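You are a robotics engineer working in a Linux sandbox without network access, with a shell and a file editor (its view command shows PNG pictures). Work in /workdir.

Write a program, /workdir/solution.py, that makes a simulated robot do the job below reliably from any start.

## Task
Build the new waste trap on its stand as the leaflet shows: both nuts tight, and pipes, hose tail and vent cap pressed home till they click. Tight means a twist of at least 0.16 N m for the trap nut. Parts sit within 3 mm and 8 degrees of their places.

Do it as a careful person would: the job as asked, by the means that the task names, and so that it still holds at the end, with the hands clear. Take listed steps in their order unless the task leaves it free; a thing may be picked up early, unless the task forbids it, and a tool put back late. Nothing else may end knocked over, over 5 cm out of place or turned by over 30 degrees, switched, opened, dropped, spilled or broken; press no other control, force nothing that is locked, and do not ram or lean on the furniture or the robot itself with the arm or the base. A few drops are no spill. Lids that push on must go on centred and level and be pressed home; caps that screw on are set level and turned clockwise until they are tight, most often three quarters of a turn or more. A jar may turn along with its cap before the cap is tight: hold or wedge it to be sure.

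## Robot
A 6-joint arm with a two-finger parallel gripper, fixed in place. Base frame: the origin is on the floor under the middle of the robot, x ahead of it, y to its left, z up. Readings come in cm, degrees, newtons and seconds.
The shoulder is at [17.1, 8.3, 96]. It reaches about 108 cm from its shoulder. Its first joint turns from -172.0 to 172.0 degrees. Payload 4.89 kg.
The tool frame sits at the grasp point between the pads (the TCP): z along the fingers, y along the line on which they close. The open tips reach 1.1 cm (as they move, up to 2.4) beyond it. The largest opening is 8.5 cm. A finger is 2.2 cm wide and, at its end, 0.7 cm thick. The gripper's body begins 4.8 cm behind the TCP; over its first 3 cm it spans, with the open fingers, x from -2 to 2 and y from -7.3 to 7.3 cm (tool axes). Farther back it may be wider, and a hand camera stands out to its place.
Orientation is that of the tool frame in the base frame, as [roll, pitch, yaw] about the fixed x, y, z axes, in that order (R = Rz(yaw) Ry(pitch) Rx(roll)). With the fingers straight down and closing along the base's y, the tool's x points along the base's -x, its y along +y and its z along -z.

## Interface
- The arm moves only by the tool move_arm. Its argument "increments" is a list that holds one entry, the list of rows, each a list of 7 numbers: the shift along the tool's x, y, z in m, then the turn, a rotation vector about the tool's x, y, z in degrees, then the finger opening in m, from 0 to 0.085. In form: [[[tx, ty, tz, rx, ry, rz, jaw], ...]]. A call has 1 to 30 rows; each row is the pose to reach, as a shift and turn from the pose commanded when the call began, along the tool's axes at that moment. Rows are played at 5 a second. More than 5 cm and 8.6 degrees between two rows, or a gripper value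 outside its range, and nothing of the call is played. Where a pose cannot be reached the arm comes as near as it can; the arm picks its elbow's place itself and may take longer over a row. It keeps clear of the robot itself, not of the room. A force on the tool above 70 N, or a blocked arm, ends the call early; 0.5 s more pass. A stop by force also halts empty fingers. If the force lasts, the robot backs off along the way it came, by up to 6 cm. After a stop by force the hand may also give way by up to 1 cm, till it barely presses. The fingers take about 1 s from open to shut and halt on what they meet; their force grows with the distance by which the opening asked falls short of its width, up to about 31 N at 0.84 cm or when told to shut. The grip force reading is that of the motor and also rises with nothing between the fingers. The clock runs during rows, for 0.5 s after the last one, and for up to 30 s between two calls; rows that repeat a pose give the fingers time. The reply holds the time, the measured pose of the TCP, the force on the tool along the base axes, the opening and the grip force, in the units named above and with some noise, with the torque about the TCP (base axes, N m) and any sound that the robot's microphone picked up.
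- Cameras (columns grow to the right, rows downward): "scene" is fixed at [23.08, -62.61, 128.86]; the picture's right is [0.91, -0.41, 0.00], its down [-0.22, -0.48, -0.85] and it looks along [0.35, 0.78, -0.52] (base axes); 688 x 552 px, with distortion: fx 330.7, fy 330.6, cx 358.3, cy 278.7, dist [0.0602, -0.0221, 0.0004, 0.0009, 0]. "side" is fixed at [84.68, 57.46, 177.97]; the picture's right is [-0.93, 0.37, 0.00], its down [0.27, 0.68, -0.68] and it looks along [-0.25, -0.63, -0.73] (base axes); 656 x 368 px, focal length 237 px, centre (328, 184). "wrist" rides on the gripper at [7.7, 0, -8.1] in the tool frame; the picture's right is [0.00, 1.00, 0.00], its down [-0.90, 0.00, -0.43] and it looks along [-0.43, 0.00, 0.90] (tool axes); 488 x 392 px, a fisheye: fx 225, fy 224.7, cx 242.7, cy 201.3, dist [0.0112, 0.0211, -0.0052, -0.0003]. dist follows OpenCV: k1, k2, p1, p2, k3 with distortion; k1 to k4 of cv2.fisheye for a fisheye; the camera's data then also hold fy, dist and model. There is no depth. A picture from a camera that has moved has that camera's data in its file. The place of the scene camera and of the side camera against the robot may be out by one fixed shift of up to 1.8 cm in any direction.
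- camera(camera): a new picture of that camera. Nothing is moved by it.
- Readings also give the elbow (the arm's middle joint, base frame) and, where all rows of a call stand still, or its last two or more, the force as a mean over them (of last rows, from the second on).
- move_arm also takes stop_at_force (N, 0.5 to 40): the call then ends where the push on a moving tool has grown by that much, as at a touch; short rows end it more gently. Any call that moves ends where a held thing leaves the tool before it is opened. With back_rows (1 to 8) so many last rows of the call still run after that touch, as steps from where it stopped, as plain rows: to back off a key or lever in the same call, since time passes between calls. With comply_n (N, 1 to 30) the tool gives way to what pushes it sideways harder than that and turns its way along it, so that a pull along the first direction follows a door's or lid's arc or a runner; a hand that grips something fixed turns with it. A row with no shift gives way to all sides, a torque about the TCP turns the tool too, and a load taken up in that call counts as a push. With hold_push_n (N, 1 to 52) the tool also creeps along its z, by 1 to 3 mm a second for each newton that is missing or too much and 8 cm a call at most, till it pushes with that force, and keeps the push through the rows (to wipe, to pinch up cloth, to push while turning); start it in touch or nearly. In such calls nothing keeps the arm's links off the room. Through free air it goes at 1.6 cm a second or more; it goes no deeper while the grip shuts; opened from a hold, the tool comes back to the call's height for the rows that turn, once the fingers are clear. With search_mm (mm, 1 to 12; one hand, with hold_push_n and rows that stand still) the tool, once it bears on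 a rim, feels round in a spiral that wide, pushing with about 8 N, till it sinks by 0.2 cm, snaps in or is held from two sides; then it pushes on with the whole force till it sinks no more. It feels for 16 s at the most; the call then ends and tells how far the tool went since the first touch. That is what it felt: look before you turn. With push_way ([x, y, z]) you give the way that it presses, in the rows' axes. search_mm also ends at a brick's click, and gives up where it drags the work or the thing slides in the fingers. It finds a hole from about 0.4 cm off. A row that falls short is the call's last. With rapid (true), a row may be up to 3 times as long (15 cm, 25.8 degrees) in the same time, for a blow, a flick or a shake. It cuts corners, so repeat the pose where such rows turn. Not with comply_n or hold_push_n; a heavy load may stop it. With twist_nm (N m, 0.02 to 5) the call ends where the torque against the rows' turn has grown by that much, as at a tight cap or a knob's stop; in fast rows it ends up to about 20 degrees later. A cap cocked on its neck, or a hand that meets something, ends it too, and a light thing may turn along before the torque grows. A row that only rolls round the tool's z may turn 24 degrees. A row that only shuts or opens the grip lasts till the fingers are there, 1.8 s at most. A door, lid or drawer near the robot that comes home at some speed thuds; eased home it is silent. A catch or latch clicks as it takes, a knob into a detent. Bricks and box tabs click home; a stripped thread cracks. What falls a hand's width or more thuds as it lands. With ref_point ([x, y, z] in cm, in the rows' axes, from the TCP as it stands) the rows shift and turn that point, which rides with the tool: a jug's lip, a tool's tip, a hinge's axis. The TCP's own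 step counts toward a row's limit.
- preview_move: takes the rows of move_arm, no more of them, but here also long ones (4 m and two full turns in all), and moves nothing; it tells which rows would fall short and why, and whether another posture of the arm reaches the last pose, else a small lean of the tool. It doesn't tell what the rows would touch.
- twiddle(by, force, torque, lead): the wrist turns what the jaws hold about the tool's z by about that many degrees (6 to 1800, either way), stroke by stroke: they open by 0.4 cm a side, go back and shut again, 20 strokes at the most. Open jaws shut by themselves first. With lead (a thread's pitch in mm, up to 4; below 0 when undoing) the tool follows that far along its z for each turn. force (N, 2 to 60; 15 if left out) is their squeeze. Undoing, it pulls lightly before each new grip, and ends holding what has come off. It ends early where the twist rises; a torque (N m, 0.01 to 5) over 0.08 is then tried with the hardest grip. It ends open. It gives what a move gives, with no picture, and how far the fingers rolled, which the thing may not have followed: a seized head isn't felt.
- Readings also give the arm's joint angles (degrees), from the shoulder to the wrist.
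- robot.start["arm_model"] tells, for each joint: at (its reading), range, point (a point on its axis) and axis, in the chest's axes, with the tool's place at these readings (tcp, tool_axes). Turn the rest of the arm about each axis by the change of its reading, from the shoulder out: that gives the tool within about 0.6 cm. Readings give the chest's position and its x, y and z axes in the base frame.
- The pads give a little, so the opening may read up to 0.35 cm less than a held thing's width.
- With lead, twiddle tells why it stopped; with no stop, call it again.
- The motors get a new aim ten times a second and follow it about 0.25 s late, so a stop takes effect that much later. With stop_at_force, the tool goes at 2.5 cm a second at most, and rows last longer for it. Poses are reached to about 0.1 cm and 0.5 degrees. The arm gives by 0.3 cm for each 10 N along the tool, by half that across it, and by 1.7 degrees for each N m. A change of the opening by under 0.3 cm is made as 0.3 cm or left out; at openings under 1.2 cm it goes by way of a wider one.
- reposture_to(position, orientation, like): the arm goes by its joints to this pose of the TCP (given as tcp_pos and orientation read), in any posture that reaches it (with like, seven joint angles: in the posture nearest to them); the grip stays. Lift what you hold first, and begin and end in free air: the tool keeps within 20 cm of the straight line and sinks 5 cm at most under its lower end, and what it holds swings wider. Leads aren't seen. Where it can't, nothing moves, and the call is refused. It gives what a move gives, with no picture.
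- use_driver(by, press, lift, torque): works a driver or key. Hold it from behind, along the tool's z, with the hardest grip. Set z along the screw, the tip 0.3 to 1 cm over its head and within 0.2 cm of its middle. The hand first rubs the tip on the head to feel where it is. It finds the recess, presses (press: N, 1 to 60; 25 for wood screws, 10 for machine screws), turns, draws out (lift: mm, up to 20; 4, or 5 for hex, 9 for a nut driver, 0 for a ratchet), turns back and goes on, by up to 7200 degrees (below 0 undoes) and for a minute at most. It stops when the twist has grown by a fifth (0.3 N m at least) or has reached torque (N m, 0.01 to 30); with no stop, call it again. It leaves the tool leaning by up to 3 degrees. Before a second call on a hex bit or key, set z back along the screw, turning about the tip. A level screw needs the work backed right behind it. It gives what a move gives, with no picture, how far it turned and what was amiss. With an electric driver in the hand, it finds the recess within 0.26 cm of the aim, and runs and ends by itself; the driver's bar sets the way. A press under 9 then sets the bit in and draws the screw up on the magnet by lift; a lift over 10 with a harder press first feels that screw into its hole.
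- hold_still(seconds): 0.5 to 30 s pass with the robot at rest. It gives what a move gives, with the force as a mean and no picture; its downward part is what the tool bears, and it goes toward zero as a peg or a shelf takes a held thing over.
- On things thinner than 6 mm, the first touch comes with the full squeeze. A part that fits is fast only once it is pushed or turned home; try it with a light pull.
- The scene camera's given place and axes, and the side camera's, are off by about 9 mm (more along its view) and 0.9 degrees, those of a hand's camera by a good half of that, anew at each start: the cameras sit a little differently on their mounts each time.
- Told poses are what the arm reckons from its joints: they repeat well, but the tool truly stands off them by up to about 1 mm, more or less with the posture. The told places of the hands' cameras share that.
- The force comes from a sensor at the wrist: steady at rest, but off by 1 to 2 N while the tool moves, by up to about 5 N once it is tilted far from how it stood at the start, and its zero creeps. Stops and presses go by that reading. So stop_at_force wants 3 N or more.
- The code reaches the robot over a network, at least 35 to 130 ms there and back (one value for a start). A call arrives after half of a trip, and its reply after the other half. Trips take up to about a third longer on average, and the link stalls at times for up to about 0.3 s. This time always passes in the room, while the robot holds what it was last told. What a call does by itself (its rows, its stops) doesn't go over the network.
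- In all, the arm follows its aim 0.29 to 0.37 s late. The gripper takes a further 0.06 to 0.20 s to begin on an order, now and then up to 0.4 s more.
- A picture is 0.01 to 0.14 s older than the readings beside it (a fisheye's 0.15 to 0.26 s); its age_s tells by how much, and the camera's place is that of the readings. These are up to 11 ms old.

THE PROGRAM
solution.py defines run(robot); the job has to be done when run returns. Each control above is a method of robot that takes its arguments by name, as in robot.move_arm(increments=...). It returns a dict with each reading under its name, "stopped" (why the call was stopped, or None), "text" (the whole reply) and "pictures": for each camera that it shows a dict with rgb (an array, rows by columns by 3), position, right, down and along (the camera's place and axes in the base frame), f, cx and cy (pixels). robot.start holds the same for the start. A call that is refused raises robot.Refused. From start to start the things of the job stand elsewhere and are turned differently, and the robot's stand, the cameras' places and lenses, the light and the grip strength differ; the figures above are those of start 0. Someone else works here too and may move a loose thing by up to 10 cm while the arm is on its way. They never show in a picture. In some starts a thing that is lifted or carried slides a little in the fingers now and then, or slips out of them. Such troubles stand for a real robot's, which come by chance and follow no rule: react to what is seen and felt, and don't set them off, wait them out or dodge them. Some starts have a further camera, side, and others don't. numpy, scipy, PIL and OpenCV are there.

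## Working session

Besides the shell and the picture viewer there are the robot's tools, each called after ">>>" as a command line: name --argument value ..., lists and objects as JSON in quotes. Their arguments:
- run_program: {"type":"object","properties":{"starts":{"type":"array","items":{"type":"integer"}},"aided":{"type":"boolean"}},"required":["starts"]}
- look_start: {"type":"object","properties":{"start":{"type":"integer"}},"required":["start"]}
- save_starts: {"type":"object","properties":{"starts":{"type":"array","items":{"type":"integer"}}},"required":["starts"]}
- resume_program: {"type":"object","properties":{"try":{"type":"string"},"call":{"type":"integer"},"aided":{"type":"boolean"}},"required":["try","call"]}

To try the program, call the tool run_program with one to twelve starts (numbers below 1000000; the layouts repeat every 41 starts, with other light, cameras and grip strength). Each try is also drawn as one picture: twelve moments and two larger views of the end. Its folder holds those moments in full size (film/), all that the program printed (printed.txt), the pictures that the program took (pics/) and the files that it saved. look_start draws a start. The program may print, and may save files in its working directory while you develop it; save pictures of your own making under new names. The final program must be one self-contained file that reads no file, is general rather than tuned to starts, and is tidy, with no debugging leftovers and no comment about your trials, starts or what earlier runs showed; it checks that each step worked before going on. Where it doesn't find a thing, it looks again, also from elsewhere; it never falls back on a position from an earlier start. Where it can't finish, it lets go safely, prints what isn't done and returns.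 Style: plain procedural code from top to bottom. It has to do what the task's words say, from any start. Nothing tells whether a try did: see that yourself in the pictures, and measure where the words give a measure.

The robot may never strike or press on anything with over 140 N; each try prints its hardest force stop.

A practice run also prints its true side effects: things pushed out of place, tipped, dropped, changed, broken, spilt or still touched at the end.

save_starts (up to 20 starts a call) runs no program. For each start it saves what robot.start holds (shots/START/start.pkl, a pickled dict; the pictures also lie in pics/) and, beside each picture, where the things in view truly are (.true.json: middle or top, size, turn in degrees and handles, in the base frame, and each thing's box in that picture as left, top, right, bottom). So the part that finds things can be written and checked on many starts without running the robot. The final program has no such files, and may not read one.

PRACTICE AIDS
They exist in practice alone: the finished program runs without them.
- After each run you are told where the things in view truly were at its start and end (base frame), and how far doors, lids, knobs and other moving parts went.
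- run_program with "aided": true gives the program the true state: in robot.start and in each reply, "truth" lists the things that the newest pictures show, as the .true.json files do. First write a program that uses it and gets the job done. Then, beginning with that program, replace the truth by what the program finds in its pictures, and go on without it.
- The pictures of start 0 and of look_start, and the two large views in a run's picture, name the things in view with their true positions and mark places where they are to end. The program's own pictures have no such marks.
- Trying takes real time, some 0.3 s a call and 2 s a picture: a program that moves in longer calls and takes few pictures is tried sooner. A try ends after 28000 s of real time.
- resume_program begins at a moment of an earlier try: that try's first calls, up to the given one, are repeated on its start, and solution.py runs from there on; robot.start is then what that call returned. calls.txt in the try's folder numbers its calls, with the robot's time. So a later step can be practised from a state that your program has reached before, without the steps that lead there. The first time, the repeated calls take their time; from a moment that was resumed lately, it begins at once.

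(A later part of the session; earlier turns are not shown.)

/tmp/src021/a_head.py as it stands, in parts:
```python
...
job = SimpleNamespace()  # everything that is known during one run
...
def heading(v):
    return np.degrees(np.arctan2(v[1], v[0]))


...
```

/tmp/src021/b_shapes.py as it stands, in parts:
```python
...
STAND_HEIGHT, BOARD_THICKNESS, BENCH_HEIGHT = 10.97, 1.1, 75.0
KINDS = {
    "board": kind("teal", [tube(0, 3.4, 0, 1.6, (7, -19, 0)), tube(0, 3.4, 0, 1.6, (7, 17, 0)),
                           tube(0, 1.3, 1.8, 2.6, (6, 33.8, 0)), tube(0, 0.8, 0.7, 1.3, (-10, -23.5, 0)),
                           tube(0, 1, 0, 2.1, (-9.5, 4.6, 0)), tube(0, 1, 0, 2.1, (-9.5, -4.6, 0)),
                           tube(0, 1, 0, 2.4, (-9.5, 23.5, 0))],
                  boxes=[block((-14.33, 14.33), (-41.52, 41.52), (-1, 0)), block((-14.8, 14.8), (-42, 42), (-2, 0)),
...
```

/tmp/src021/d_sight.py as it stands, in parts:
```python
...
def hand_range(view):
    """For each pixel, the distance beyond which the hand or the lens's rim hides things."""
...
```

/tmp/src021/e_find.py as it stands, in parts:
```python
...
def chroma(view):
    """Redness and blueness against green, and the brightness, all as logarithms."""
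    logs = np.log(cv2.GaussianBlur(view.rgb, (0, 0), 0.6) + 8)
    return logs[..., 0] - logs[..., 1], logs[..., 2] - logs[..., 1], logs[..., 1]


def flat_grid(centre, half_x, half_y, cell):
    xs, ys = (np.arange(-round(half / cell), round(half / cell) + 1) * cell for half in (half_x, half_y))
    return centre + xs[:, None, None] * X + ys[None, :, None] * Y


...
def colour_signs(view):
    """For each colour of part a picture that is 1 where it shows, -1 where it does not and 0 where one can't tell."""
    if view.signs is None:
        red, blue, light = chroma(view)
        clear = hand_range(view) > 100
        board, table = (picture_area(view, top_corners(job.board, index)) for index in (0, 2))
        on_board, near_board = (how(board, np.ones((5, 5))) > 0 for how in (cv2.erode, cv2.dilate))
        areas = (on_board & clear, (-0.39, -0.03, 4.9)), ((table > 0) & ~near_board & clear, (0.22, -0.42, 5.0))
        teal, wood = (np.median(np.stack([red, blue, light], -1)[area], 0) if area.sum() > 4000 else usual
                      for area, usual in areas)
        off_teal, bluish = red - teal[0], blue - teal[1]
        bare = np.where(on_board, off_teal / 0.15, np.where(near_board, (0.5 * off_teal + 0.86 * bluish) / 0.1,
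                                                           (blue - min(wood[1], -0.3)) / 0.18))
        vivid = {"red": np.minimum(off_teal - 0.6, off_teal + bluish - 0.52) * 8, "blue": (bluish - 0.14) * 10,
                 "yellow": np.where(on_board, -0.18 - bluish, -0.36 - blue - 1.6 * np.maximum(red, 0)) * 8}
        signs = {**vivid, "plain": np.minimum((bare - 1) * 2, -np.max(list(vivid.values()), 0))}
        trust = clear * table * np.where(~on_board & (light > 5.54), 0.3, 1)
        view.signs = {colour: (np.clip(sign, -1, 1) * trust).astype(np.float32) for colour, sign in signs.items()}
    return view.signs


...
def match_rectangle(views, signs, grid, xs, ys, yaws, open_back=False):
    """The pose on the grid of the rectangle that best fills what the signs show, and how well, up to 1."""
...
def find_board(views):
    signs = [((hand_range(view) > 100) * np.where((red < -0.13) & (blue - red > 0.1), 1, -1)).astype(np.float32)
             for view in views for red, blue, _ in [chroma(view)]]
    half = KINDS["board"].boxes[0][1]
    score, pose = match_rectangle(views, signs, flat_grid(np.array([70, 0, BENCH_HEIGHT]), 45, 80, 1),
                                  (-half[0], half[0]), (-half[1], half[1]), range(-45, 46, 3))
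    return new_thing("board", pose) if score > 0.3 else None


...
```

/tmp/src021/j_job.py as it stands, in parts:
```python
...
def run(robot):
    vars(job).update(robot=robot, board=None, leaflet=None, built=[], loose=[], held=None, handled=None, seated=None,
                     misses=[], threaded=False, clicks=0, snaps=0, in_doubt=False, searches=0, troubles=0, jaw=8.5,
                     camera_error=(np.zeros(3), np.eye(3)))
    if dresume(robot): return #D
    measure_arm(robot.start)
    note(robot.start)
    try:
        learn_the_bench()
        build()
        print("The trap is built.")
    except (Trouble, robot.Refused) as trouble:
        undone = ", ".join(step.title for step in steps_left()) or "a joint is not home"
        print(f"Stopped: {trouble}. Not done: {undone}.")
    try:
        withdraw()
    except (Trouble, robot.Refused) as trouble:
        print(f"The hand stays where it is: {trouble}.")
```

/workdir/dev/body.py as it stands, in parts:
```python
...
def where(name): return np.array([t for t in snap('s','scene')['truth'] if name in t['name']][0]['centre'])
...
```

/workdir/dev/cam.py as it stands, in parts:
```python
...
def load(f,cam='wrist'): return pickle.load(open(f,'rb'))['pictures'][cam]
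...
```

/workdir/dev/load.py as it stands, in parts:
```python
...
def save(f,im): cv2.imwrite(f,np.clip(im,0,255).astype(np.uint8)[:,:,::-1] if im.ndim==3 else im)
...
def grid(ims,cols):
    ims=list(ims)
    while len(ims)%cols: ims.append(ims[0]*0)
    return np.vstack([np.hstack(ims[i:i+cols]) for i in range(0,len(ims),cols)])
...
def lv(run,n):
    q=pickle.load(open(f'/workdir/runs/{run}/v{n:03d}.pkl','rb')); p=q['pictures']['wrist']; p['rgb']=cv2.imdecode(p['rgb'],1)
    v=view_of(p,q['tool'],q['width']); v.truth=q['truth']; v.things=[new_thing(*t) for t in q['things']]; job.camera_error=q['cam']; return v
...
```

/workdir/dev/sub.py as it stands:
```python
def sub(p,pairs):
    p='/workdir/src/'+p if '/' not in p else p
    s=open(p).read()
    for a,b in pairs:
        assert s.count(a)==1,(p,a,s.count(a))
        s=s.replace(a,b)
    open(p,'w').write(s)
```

```bash
cd /workdir && cat dev/load.py dev/tail.py dev/sub.py dev/make.sh dev/tr.py; cat /tmp/r.sh; cat /tmp/t.py; ls runs | tail -30; df -h /workdir | tail -1
```

```text
import glob,pickle,sys,time
for _f in sorted(glob.glob('/workdir/src/*.py')): exec(compile(open(_f).read(),_f,'exec'))
exec(open('/workdir/dev/tail.py').read()); D.quiet=True
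measure_arm(pickle.load(open('/workdir/shots/0/start.pkl','rb')))
np.set_printoptions(precision=2,suppress=True,linewidth=160)
def save(f,im): cv2.imwrite(f,np.clip(im,0,255).astype(np.uint8)[:,:,::-1] if im.ndim==3 else im)
def rpose(r): return np.array(r['tcp_pos'],float),Rotation.from_euler('xyz',r['orientation'],degrees=True).as_matrix()
def loadview(f):
    q=pickle.load(open(f,'rb')); p=q['pictures']['wrist']
    if 'reading' in q and 'tcp_pos' in q['reading']: v=view_of(p,rpose(q['reading']),q['reading']['grip_width'])
    else:
        v=view_of(p,None,8.5); v.tool=compose(v.told,invert((np.array([7.7,0,-8.1]),np.array([[0,1,0],[-.9,0,-.43],[-.43,0,.9]]).T)))
    v.truth=q.get('truth'); return v
def thing(name,pose): return SimpleNamespace(name=name,kind=KINDS.get(name),pose=pose)
def draw(view,things,k=2,others=(),centre=None,half=None,size=None):
    im=np.clip(view.rgb,0,255).astype(np.uint8)
    if centre is not None:
        c=project(view,np.array(centre)); k=size/(2*half*225/np.linalg.norm(camera_of(view)[0]-centre)); M=np.array([[k,0,size/2-k*c[0]],[0,k,size/2-k*c[1]]]); sh=(size,size)
    else: M=np.array([[k,0,(k-1)/2],[0,k,(k-1)/2]]); sh=(int(im.shape[1]*k),int(im.shape[0]*k))
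    im=cv2.warpAffine(im,M,sh,flags=cv2.INTER_CUBIC)
    for t in things:
        P,a,o=expected_edges(t,view,solid_of(x for x in list(things)+list(others) if x is not t and x.name!='board'))
        if len(P):
            for q,s in zip(project(view,P)@M[:,:2].T+M[:,2],o): cv2.circle(im,(int(q[0]*16),int(q[1]*16)),14,(255,0,255) if s else (0,90,255),-1,cv2.LINE_AA,4)
    return im
def grid(ims,cols):
    ims=list(ims)
    while len(ims)%cols: ims.append(ims[0]*0)
    return np.vstack([np.hstack(ims[i:i+cols]) for i in range(0,len(ims),cols)])
SURVEYS=(1,2,4,7,12,13,24,26,28,31,37,40)
TRUE={'seal':'red seal','nut':'trap nut','inlet pipe':'inlet pipe','outlet tee':'outlet tee','check valve':'blue check valve','vent float':'yellow vent float','hose tail':'hose tail','vent cap':'vent cap','gasket':'waste gasket','bowl':'waste bowl','strainer':'basket strainer','stand':'trap bend stand','board':'teal work board','leaflet':'waste trap leaflet'}
def survey_views(s): return [loadview(f'/workdir/runs/010_start{s}/v_{k}.pkl') for k in range(10)]
def truths(vs):
    out={}
    for v in vs:
        for t in v.truth: out[(t['name'],)+((round(t['centre'][1]/3),) if t['name'] in('red seal','trap nut') else ())]=t
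    return list(out.values())
PARTS=['seal','seal','nut','nut','inlet pipe','outlet tee','check valve','vent float','hose tail','vent cap','gasket','bowl','strainer']
def setup(s):
    cal=pickle.load(open('/tmp/cal.pkl','rb')); vs=survey_views(s); job.camera_error=cal[s][0]
    job.board,job.stand=[new_thing(n,p) for n,p in zip(('board','stand'),cal[s][1:])]; job.board.pose[0][2]=job.stand.pose[0][2]-STAND_HEIGHT; job.leaflet=find_leaflet(vs); return vs
def err(p,T):
    m=middle_of(p); t=min((t for t in T if t['name']==TRUE[p.name]),key=lambda t:np.linalg.norm(m-t['centre']))
    tilt=angle_between(p.pose[1][:,2],Z); dt=tilt-t['tilt']
    if p.kind.even: dt=min(dt,180-tilt-t['tilt'],key=abs)
    return m-t['centre']+Z*.12,dt,t

def lv(run,n):
    q=pickle.load(open(f'/workdir/runs/{run}/v{n:03d}.pkl','rb')); p=q['pictures']['wrist']; p['rgb']=cv2.imdecode(p['rgb'],1)
    v=view_of(p,q['tool'],q['width']); v.truth=q['truth']; v.things=[new_thing(*t) for t in q['things']]; job.camera_error=q['cam']; return v
def lstate(run,k):
    vars(job).update(pickle.load(open(f'/workdir/runs/{run}/state{k}.pkl','rb'))[0])
    for t in surroundings(): t.kind=KINDS[t.name]; t.step=getattr(t,'step',None)
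    for t in job.built: t.step = t.step and STEPS[t.step - 1]
job.misses=[]; job.held=None


import pickle, time, os
np.set_printoptions(precision=2, suppress=True, linewidth=200)
D = SimpleNamespace(n=0, calls=0, truth=[], t=0, t0=time.time(), quiet=False)
TRUE={'seal':'red seal','nut':'trap nut','inlet pipe':'inlet pipe','outlet tee':'outlet tee','check valve':'blue check valve','vent float':'yellow vent float','hose tail':'hose tail','vent cap':'vent cap','gasket':'waste gasket','bowl':'waste bowl','strainer':'basket strainer','stand':'trap bend stand','board':'teal work board','leaflet':'waste trap leaflet'}
def dfmt(v):
    if isinstance(v, (float, np.floating)): return '%.2f' % v
    if isinstance(v, tuple): return '(' + ' '.join(dfmt(x) for x in v) + ')'
    return str(v)
def dlog(*a):
    if not D.quiet:
        with open('log.txt', 'a') as f: f.write('%5.0f v%d ' % (D.t, D.n) + ' '.join(dfmt(x) for x in a) + '\n')
def dreply(r):
    D.calls += 1; D.t = r['time']
    extra = [l for l in r['text'].split('\n') if l.startswith('heard') or l.startswith('the tool went') or 'short' in l[:60]]
    if r.get('stopped') or extra: dlog('    >', str(r.get('stopped'))[:110], *[e[:150] for e in extra], job.pose[0], job.force)
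def dview(r):
    if 'heard' in r['text']: dlog('    > camera', r['text'][-60:])
    D.calls += 1; D.n += 1; D.truth = r.get('truth') or []
    p = r['pictures']['wrist']
    pickle.dump(dict(pictures={'wrist': {**p, 'rgb': cv2.imencode('.png', p['rgb'])[1]}}, tool=job.pose, width=job.width, truth=D.truth, cam=job.camera_error,
                     things=[(t.name, t.pose) for t in surroundings()]), open('v%03d.pkl' % D.n, 'wb'))
def dtruth(part):
    m = middle_of(part); ts = [t for t in D.truth if t['name'] == TRUE[part.name]]
    if not ts: return ''
    t = min(ts, key=lambda t: np.linalg.norm(m - t['centre']))
    return 'ERR %s tilt %s yaw %s' % (m - t['centre'], t['tilt'], t['yaw'])
def dpart(tag, p):
    dlog(tag, p.name, middle_of(p), 'tilt %.1f' % angle_between(p.pose[1][:, 2], Z), 'sh', getattr(p, 'share', -1), 'n', getattr(p, 'seen', -1), 'm %.0f' % getattr(p, 'merit', -1), dtruth(p))
def dheld(part, best):
    dlog('  held', (middle_of(best) - middle_of(part)) @ job.pose[1], rotvec_of(best.pose[1] @ part.pose[1].T) @ job.pose[1], 'sh', best.share, 'n', best.seen, dtruth(best))
def dplan(tag, pl):
    if pl is None: return dlog(tag, None)
    a, b = compose(pl.pose, pl.grasp), compose(pl.goal, pl.grasp)
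    dlog(tag, pl.cost, 'lean %.0f/%.0f' % (angle_between(a[1][:, 2], -Z), angle_between(b[1][:, 2], -Z)), pl.widths, 'tcp', pl.grasp[0], 'cam el %.0f' % (90 - angle_between(pl.grasp[1] @ CAMERA, Z)))
def dstep(step):
    dlog('=====', step.title, 'call', D.calls - 1, 'real %.0f' % (time.time() - D.t0))
    for t in job.built: t.step = t.step and [s.title for s in STEPS].index(t.step.title) + 1
    pickle.dump(({k: v for k, v in vars(job).items() if k != 'robot'}, D.n, D.calls), open('state%d.pkl' % (D.calls - 1), 'wb'))
    for t in job.built: t.step = t.step and STEPS[t.step - 1]
def dresume(robot):
    if 'arm_model' in robot.start or not os.path.exists('/workdir/resume.pkl'): return False
    state, D.n, D.calls = pickle.load(open('/workdir/resume.pkl', 'rb')); vars(job).update(state); job.stand_spot = getattr(job, 'stand_spot', job.stand.pose[0])
    for t in surroundings(): t.kind = KINDS[t.name]
    for t in job.built: t.step = t.step and STEPS[t.step - 1]
    try: build()
    except Trouble as e: print('STOP', e)
    return True
def sub(p,pairs):
    p='/workdir/src/'+p if '/' not in p else p
    s=open(p).read()
    for a,b in pairs:
        assert s.count(a)==1,(p,a,s.count(a))
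        s=s.replace(a,b)
    open(p,'w').write(s)
#!/bin/sh
# make.sh dev | final
cd /workdir
if [ "$1" = final ]; then cat src/*.py | grep -v '#D$' > solution.py; else cat src/*.py dev/tail.py > solution.py; fi
python3 -c "import ast;ast.parse(open('solution.py').read())" && wc -l solution.py
import sys,re
# tr.py run [context] : troubles with context
run=sys.argv[1]; n=int(sys.argv[2]) if len(sys.argv)>2 else 4
L=open(f'/workdir/runs/{run}/log.txt').read().split('\n')
def sh(l):
    l=re.sub(r' +',' ',l); l=l.replace('stopped in row','row').replace('the force on the tool changed by as much as was asked; the commanded pose now lies on the r','FORCE').replace('the commanded pose is now the measured one','').replace('the tool went since the first touch:','went')
    return re.sub(r'(?<![\d])0\.','.',l)[:170]
L2=[]
for l in L:
    if not L2 or l!=L2[-1]: L2.append(l)
L=L2
if len(sys.argv)>3:
    a,b=int(sys.argv[2]),int(sys.argv[3])
    for l in L:
        if l and a<=int(l.split()[0])<=b and not (len(sys.argv)>4 and re.search(sys.argv[4],l)): print(sh(l))
else:
    last=-1
    for i,l in enumerate(L):
        if 'TROUBLE' in l:
            for j in range(max(last+1,i-n),i+1): print(sh(L[j]))
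            print(); last=i
export OMP_NUM_THREADS=1; python3 $1 1 2 4 7 12 13 > /tmp/o1 2>&1 & python3 $1 24 26 28 31 37 40 > /tmp/o2 2>&1; wait; cat /tmp/o1 /tmp/o2
exec(open('/workdir/dev/load.py').read())
res={}
for s in [int(a) for a in sys.argv[1:]] or SURVEYS:
    vs=setup(s); T=truths(vs); t=time.time(); job.cands=[(0,[])]
    F=find_parts(PARTS,vs,[job.board,job.stand,job.leaflet],job.board.pose[0]+X*4,23,47); res[s]=(F,job.cands)
    miss=list(PARTS); line=''
    for p in F:
        miss.remove(p.name); e,dt,tt=err(p,T)
        if np.linalg.norm(e)>.25 or abs(dt)>4: line+=f'\n    {p.name} {e} dt {dt:.0f} (tilt {tt["tilt"]}) share {p.share:.2f} merit {p.merit:.0f}'
    print(s,'t %.0f'%(time.time()-t),'spots',len(job.cands),sum(len(g) for _,g in job.cands),'min share %.2f merit %.0f fill %.2f'%(min(p.share for p in F),min(p.merit for p in F),0),'MISS',miss,line,flush=True)
    pickle.dump(res[s],open(f'/tmp/det{s}.pkl','wb'))
019_start40
019_start5
019_start6
019_start7
019_start8
019_start9
020_start14
020_start15
020_start20
020_start24
020_start28
020_start30
020_start32
020_start33
020_start34
020_start36
020_start39
020_start40
021_start11
021_start16
021_start17
021_start18
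021_start19
021_start21
021_start22
021_start23
021_start25
021_start27
021_start29
021_start40
/dev/vda        252G  7.4G   74G  10% /
```

```bash
cd /workdir && python3 - <<'E'
exec(open('/workdir/dev/sub.py').read())
sub('e_find.py',[("""        areas = (on_board & clear, (-0.39, -0.03, 4.9)), ((table > 0) & ~near_board & clear, (0.22, -0.42, 5.0))
        teal, wood = (np.median(np.stack([red, blue, light], -1)[area], 0) if area.sum() > 4000 else usual
                      for area, usual in areas)
""","""        areas = on_board & clear, (table > 0) & ~near_board & clear
        teal, wood = job.tints = [np.median([red[area], blue[area]], 1) if area.sum() > 4000 else last
                                  for area, last in zip(areas, job.tints)]
"""),
("(red < -0.13) & (blue - red > 0.1)","(red < -0.13) & (blue > red)"),
])
sub('j_job.py',[("""                     camera_error=(np.zeros(3), np.eye(3)))""","""                     camera_error=(np.zeros(3), np.eye(3)), tints=[(-0.39, -0.03), (0.22, -0.42)])""")])
sub('/workdir/dev/load.py',[("job.misses=[]; job.held=None","job.misses=[]; job.held=None; job.tints=[(-0.39, -0.03), (0.22, -0.42)]")])
E
cat > /tmp/a1.py <<'E'
exec(open('/workdir/dev/load.py').read())
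import os
job.camera_error=(np.zeros(3),np.eye(3))
for run in sorted(os.listdir('/workdir/runs')):
    if not run.startswith(('021','020','019')): continue
    try: vs=[lv(run,n) for n in ((1,2,3,4) if run=='021_start16' else (1,))]
    except Exception as e: print(run,e); continue
    half = KINDS["board"].boxes[0][1]
    out=[]
    for thr in (0.1,0.0):
      for views in [vs[:k+1] for k in range(len(vs))]:
        signs = [((hand_range(view) > 100) * np.where((red < -0.13) & (blue-red > thr), 1, -1)).astype(np.float32) for view in views for red, blue, _ in [chroma(view)]]
        score, pose = match_rectangle(views, signs, flat_grid(np.array([70, 0, BENCH_HEIGHT]), 45, 80, 1),(-half[0], half[0]), (-half[1], half[1]), range(-45, 46, 3))
        out.append('%.2f (%d,%d,%d)'%(score,pose[0][0],pose[0][1],heading(pose[1][:,0])))
    print(run,out,flush=True)
E
python3 /tmp/a1.py
```

```text
019_start10 ['0.52 (62,2,0)', '0.55 (62,2,0)']
019_start12 ['0.48 (77,3,0)', '0.51 (77,3,0)']
019_start13 ['0.41 (82,11,0)', '0.49 (82,11,0)']
019_start2 ['0.45 (73,-2,0)', '0.50 (73,-3,0)']
019_start28 ['0.35 (83,10,0)', '0.39 (82,10,0)']
019_start3 ['0.56 (77,5,0)', '0.57 (77,5,0)']
019_start40 ['0.35 (78,13,0)', '0.34 (78,14,0)']
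019_start5 ['0.58 (67,5,0)', '0.62 (67,5,0)']
019_start6 ['0.48 (63,11,0)', '0.53 (62,11,0)']
019_start7 ['0.45 (77,9,0)', '0.48 (77,9,0)']
019_start8 ['0.59 (68,6,0)', '0.65 (68,6,0)']
019_start9 ['0.37 (73,-5,3)', '0.41 (73,-1,0)']
020_start14 ['0.43 (82,8,0)', '0.43 (82,8,0)']
020_start15 ['0.44 (82,11,0)', '0.51 (82,10,0)']
020_start20 ['0.53 (68,-5,0)', '0.66 (68,-4,0)']
020_start24 ['0.48 (78,6,0)', '0.49 (78,6,0)']
020_start28 ['0.35 (83,10,0)', '0.39 (82,10,0)']
020_start30 ['0.60 (68,6,0)', '0.59 (68,6,0)']
020_start32 ['0.57 (68,5,0)', '0.59 (68,6,0)']
020_start33 ['0.43 (77,11,0)', '0.45 (77,12,0)']
020_start34 ['0.52 (63,-5,0)', '0.60 (63,-5,0)']
020_start36 ['0.37 (78,2,0)', '0.47 (78,1,0)']
020_start39 ['0.60 (79,15,0)', '0.63 (79,15,0)']
020_start40 ['0.35 (78,13,0)', '0.34 (78,14,0)']
021_start11 ['0.46 (78,12,0)', '0.51 (78,12,0)']
021_start16 ['0.29 (68,9,0)', '0.31 (68,9,0)', '0.30 (68,10,0)', '0.29 (68,10,0)', '0.36 (68,9,0)', '0.36 (68,9,0)', '0.39 (68,10,0)', '0.38 (68,10,0)']
021_start17 ['0.39 (72,0,0)', '0.45 (72,0,0)']
021_start18 ['0.63 (73,11,0)', '0.66 (73,11,0)']
021_start19 ['0.54 (72,6,0)', '0.57 (72,6,0)']
021_start21 ['0.50 (73,5,0)', '0.51 (73,5,0)']
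021_start22 ['0.46 (68,0,0)', '0.46 (68,3,0)']
021_start23 ['0.49 (68,12,0)', '0.51 (68,12,0)']
021_start25 ['0.53 (73,1,0)', '0.55 (73,1,0)']
021_start27 ['0.60 (67,6,0)', '0.62 (67,6,0)']
021_start29 ['0.36 (78,4,0)', '0.38 (78,4,0)']
021_start40 ['0.35 (78,13,0)', '0.34 (78,14,0)']
```

```bash
cd /workdir && cat > /tmp/a2.py <<'E'
exec(open('/workdir/dev/load.py').read())
job.camera_error=(np.zeros(3),np.eye(3))
ims=[]
for run in ('021_start16','021_start40','021_start29','020_start15'):
    v=lv(run,1); red,blue,_=chroma(v)
    m=((red<-0.13)&(blue>red))*255; m2=((red<-0.03)&(blue>red-0.05))*255
    ims+= [v.rgb, np.dstack([m]*3), np.dstack([m2]*3)]
save('/tmp/o.png',cv2.resize(grid(ims,3).astype(np.float32),None,fx=.7,fy=.7,interpolation=cv2.INTER_AREA))
E
python3 /tmp/a2.py
```

```text
(no output)
```

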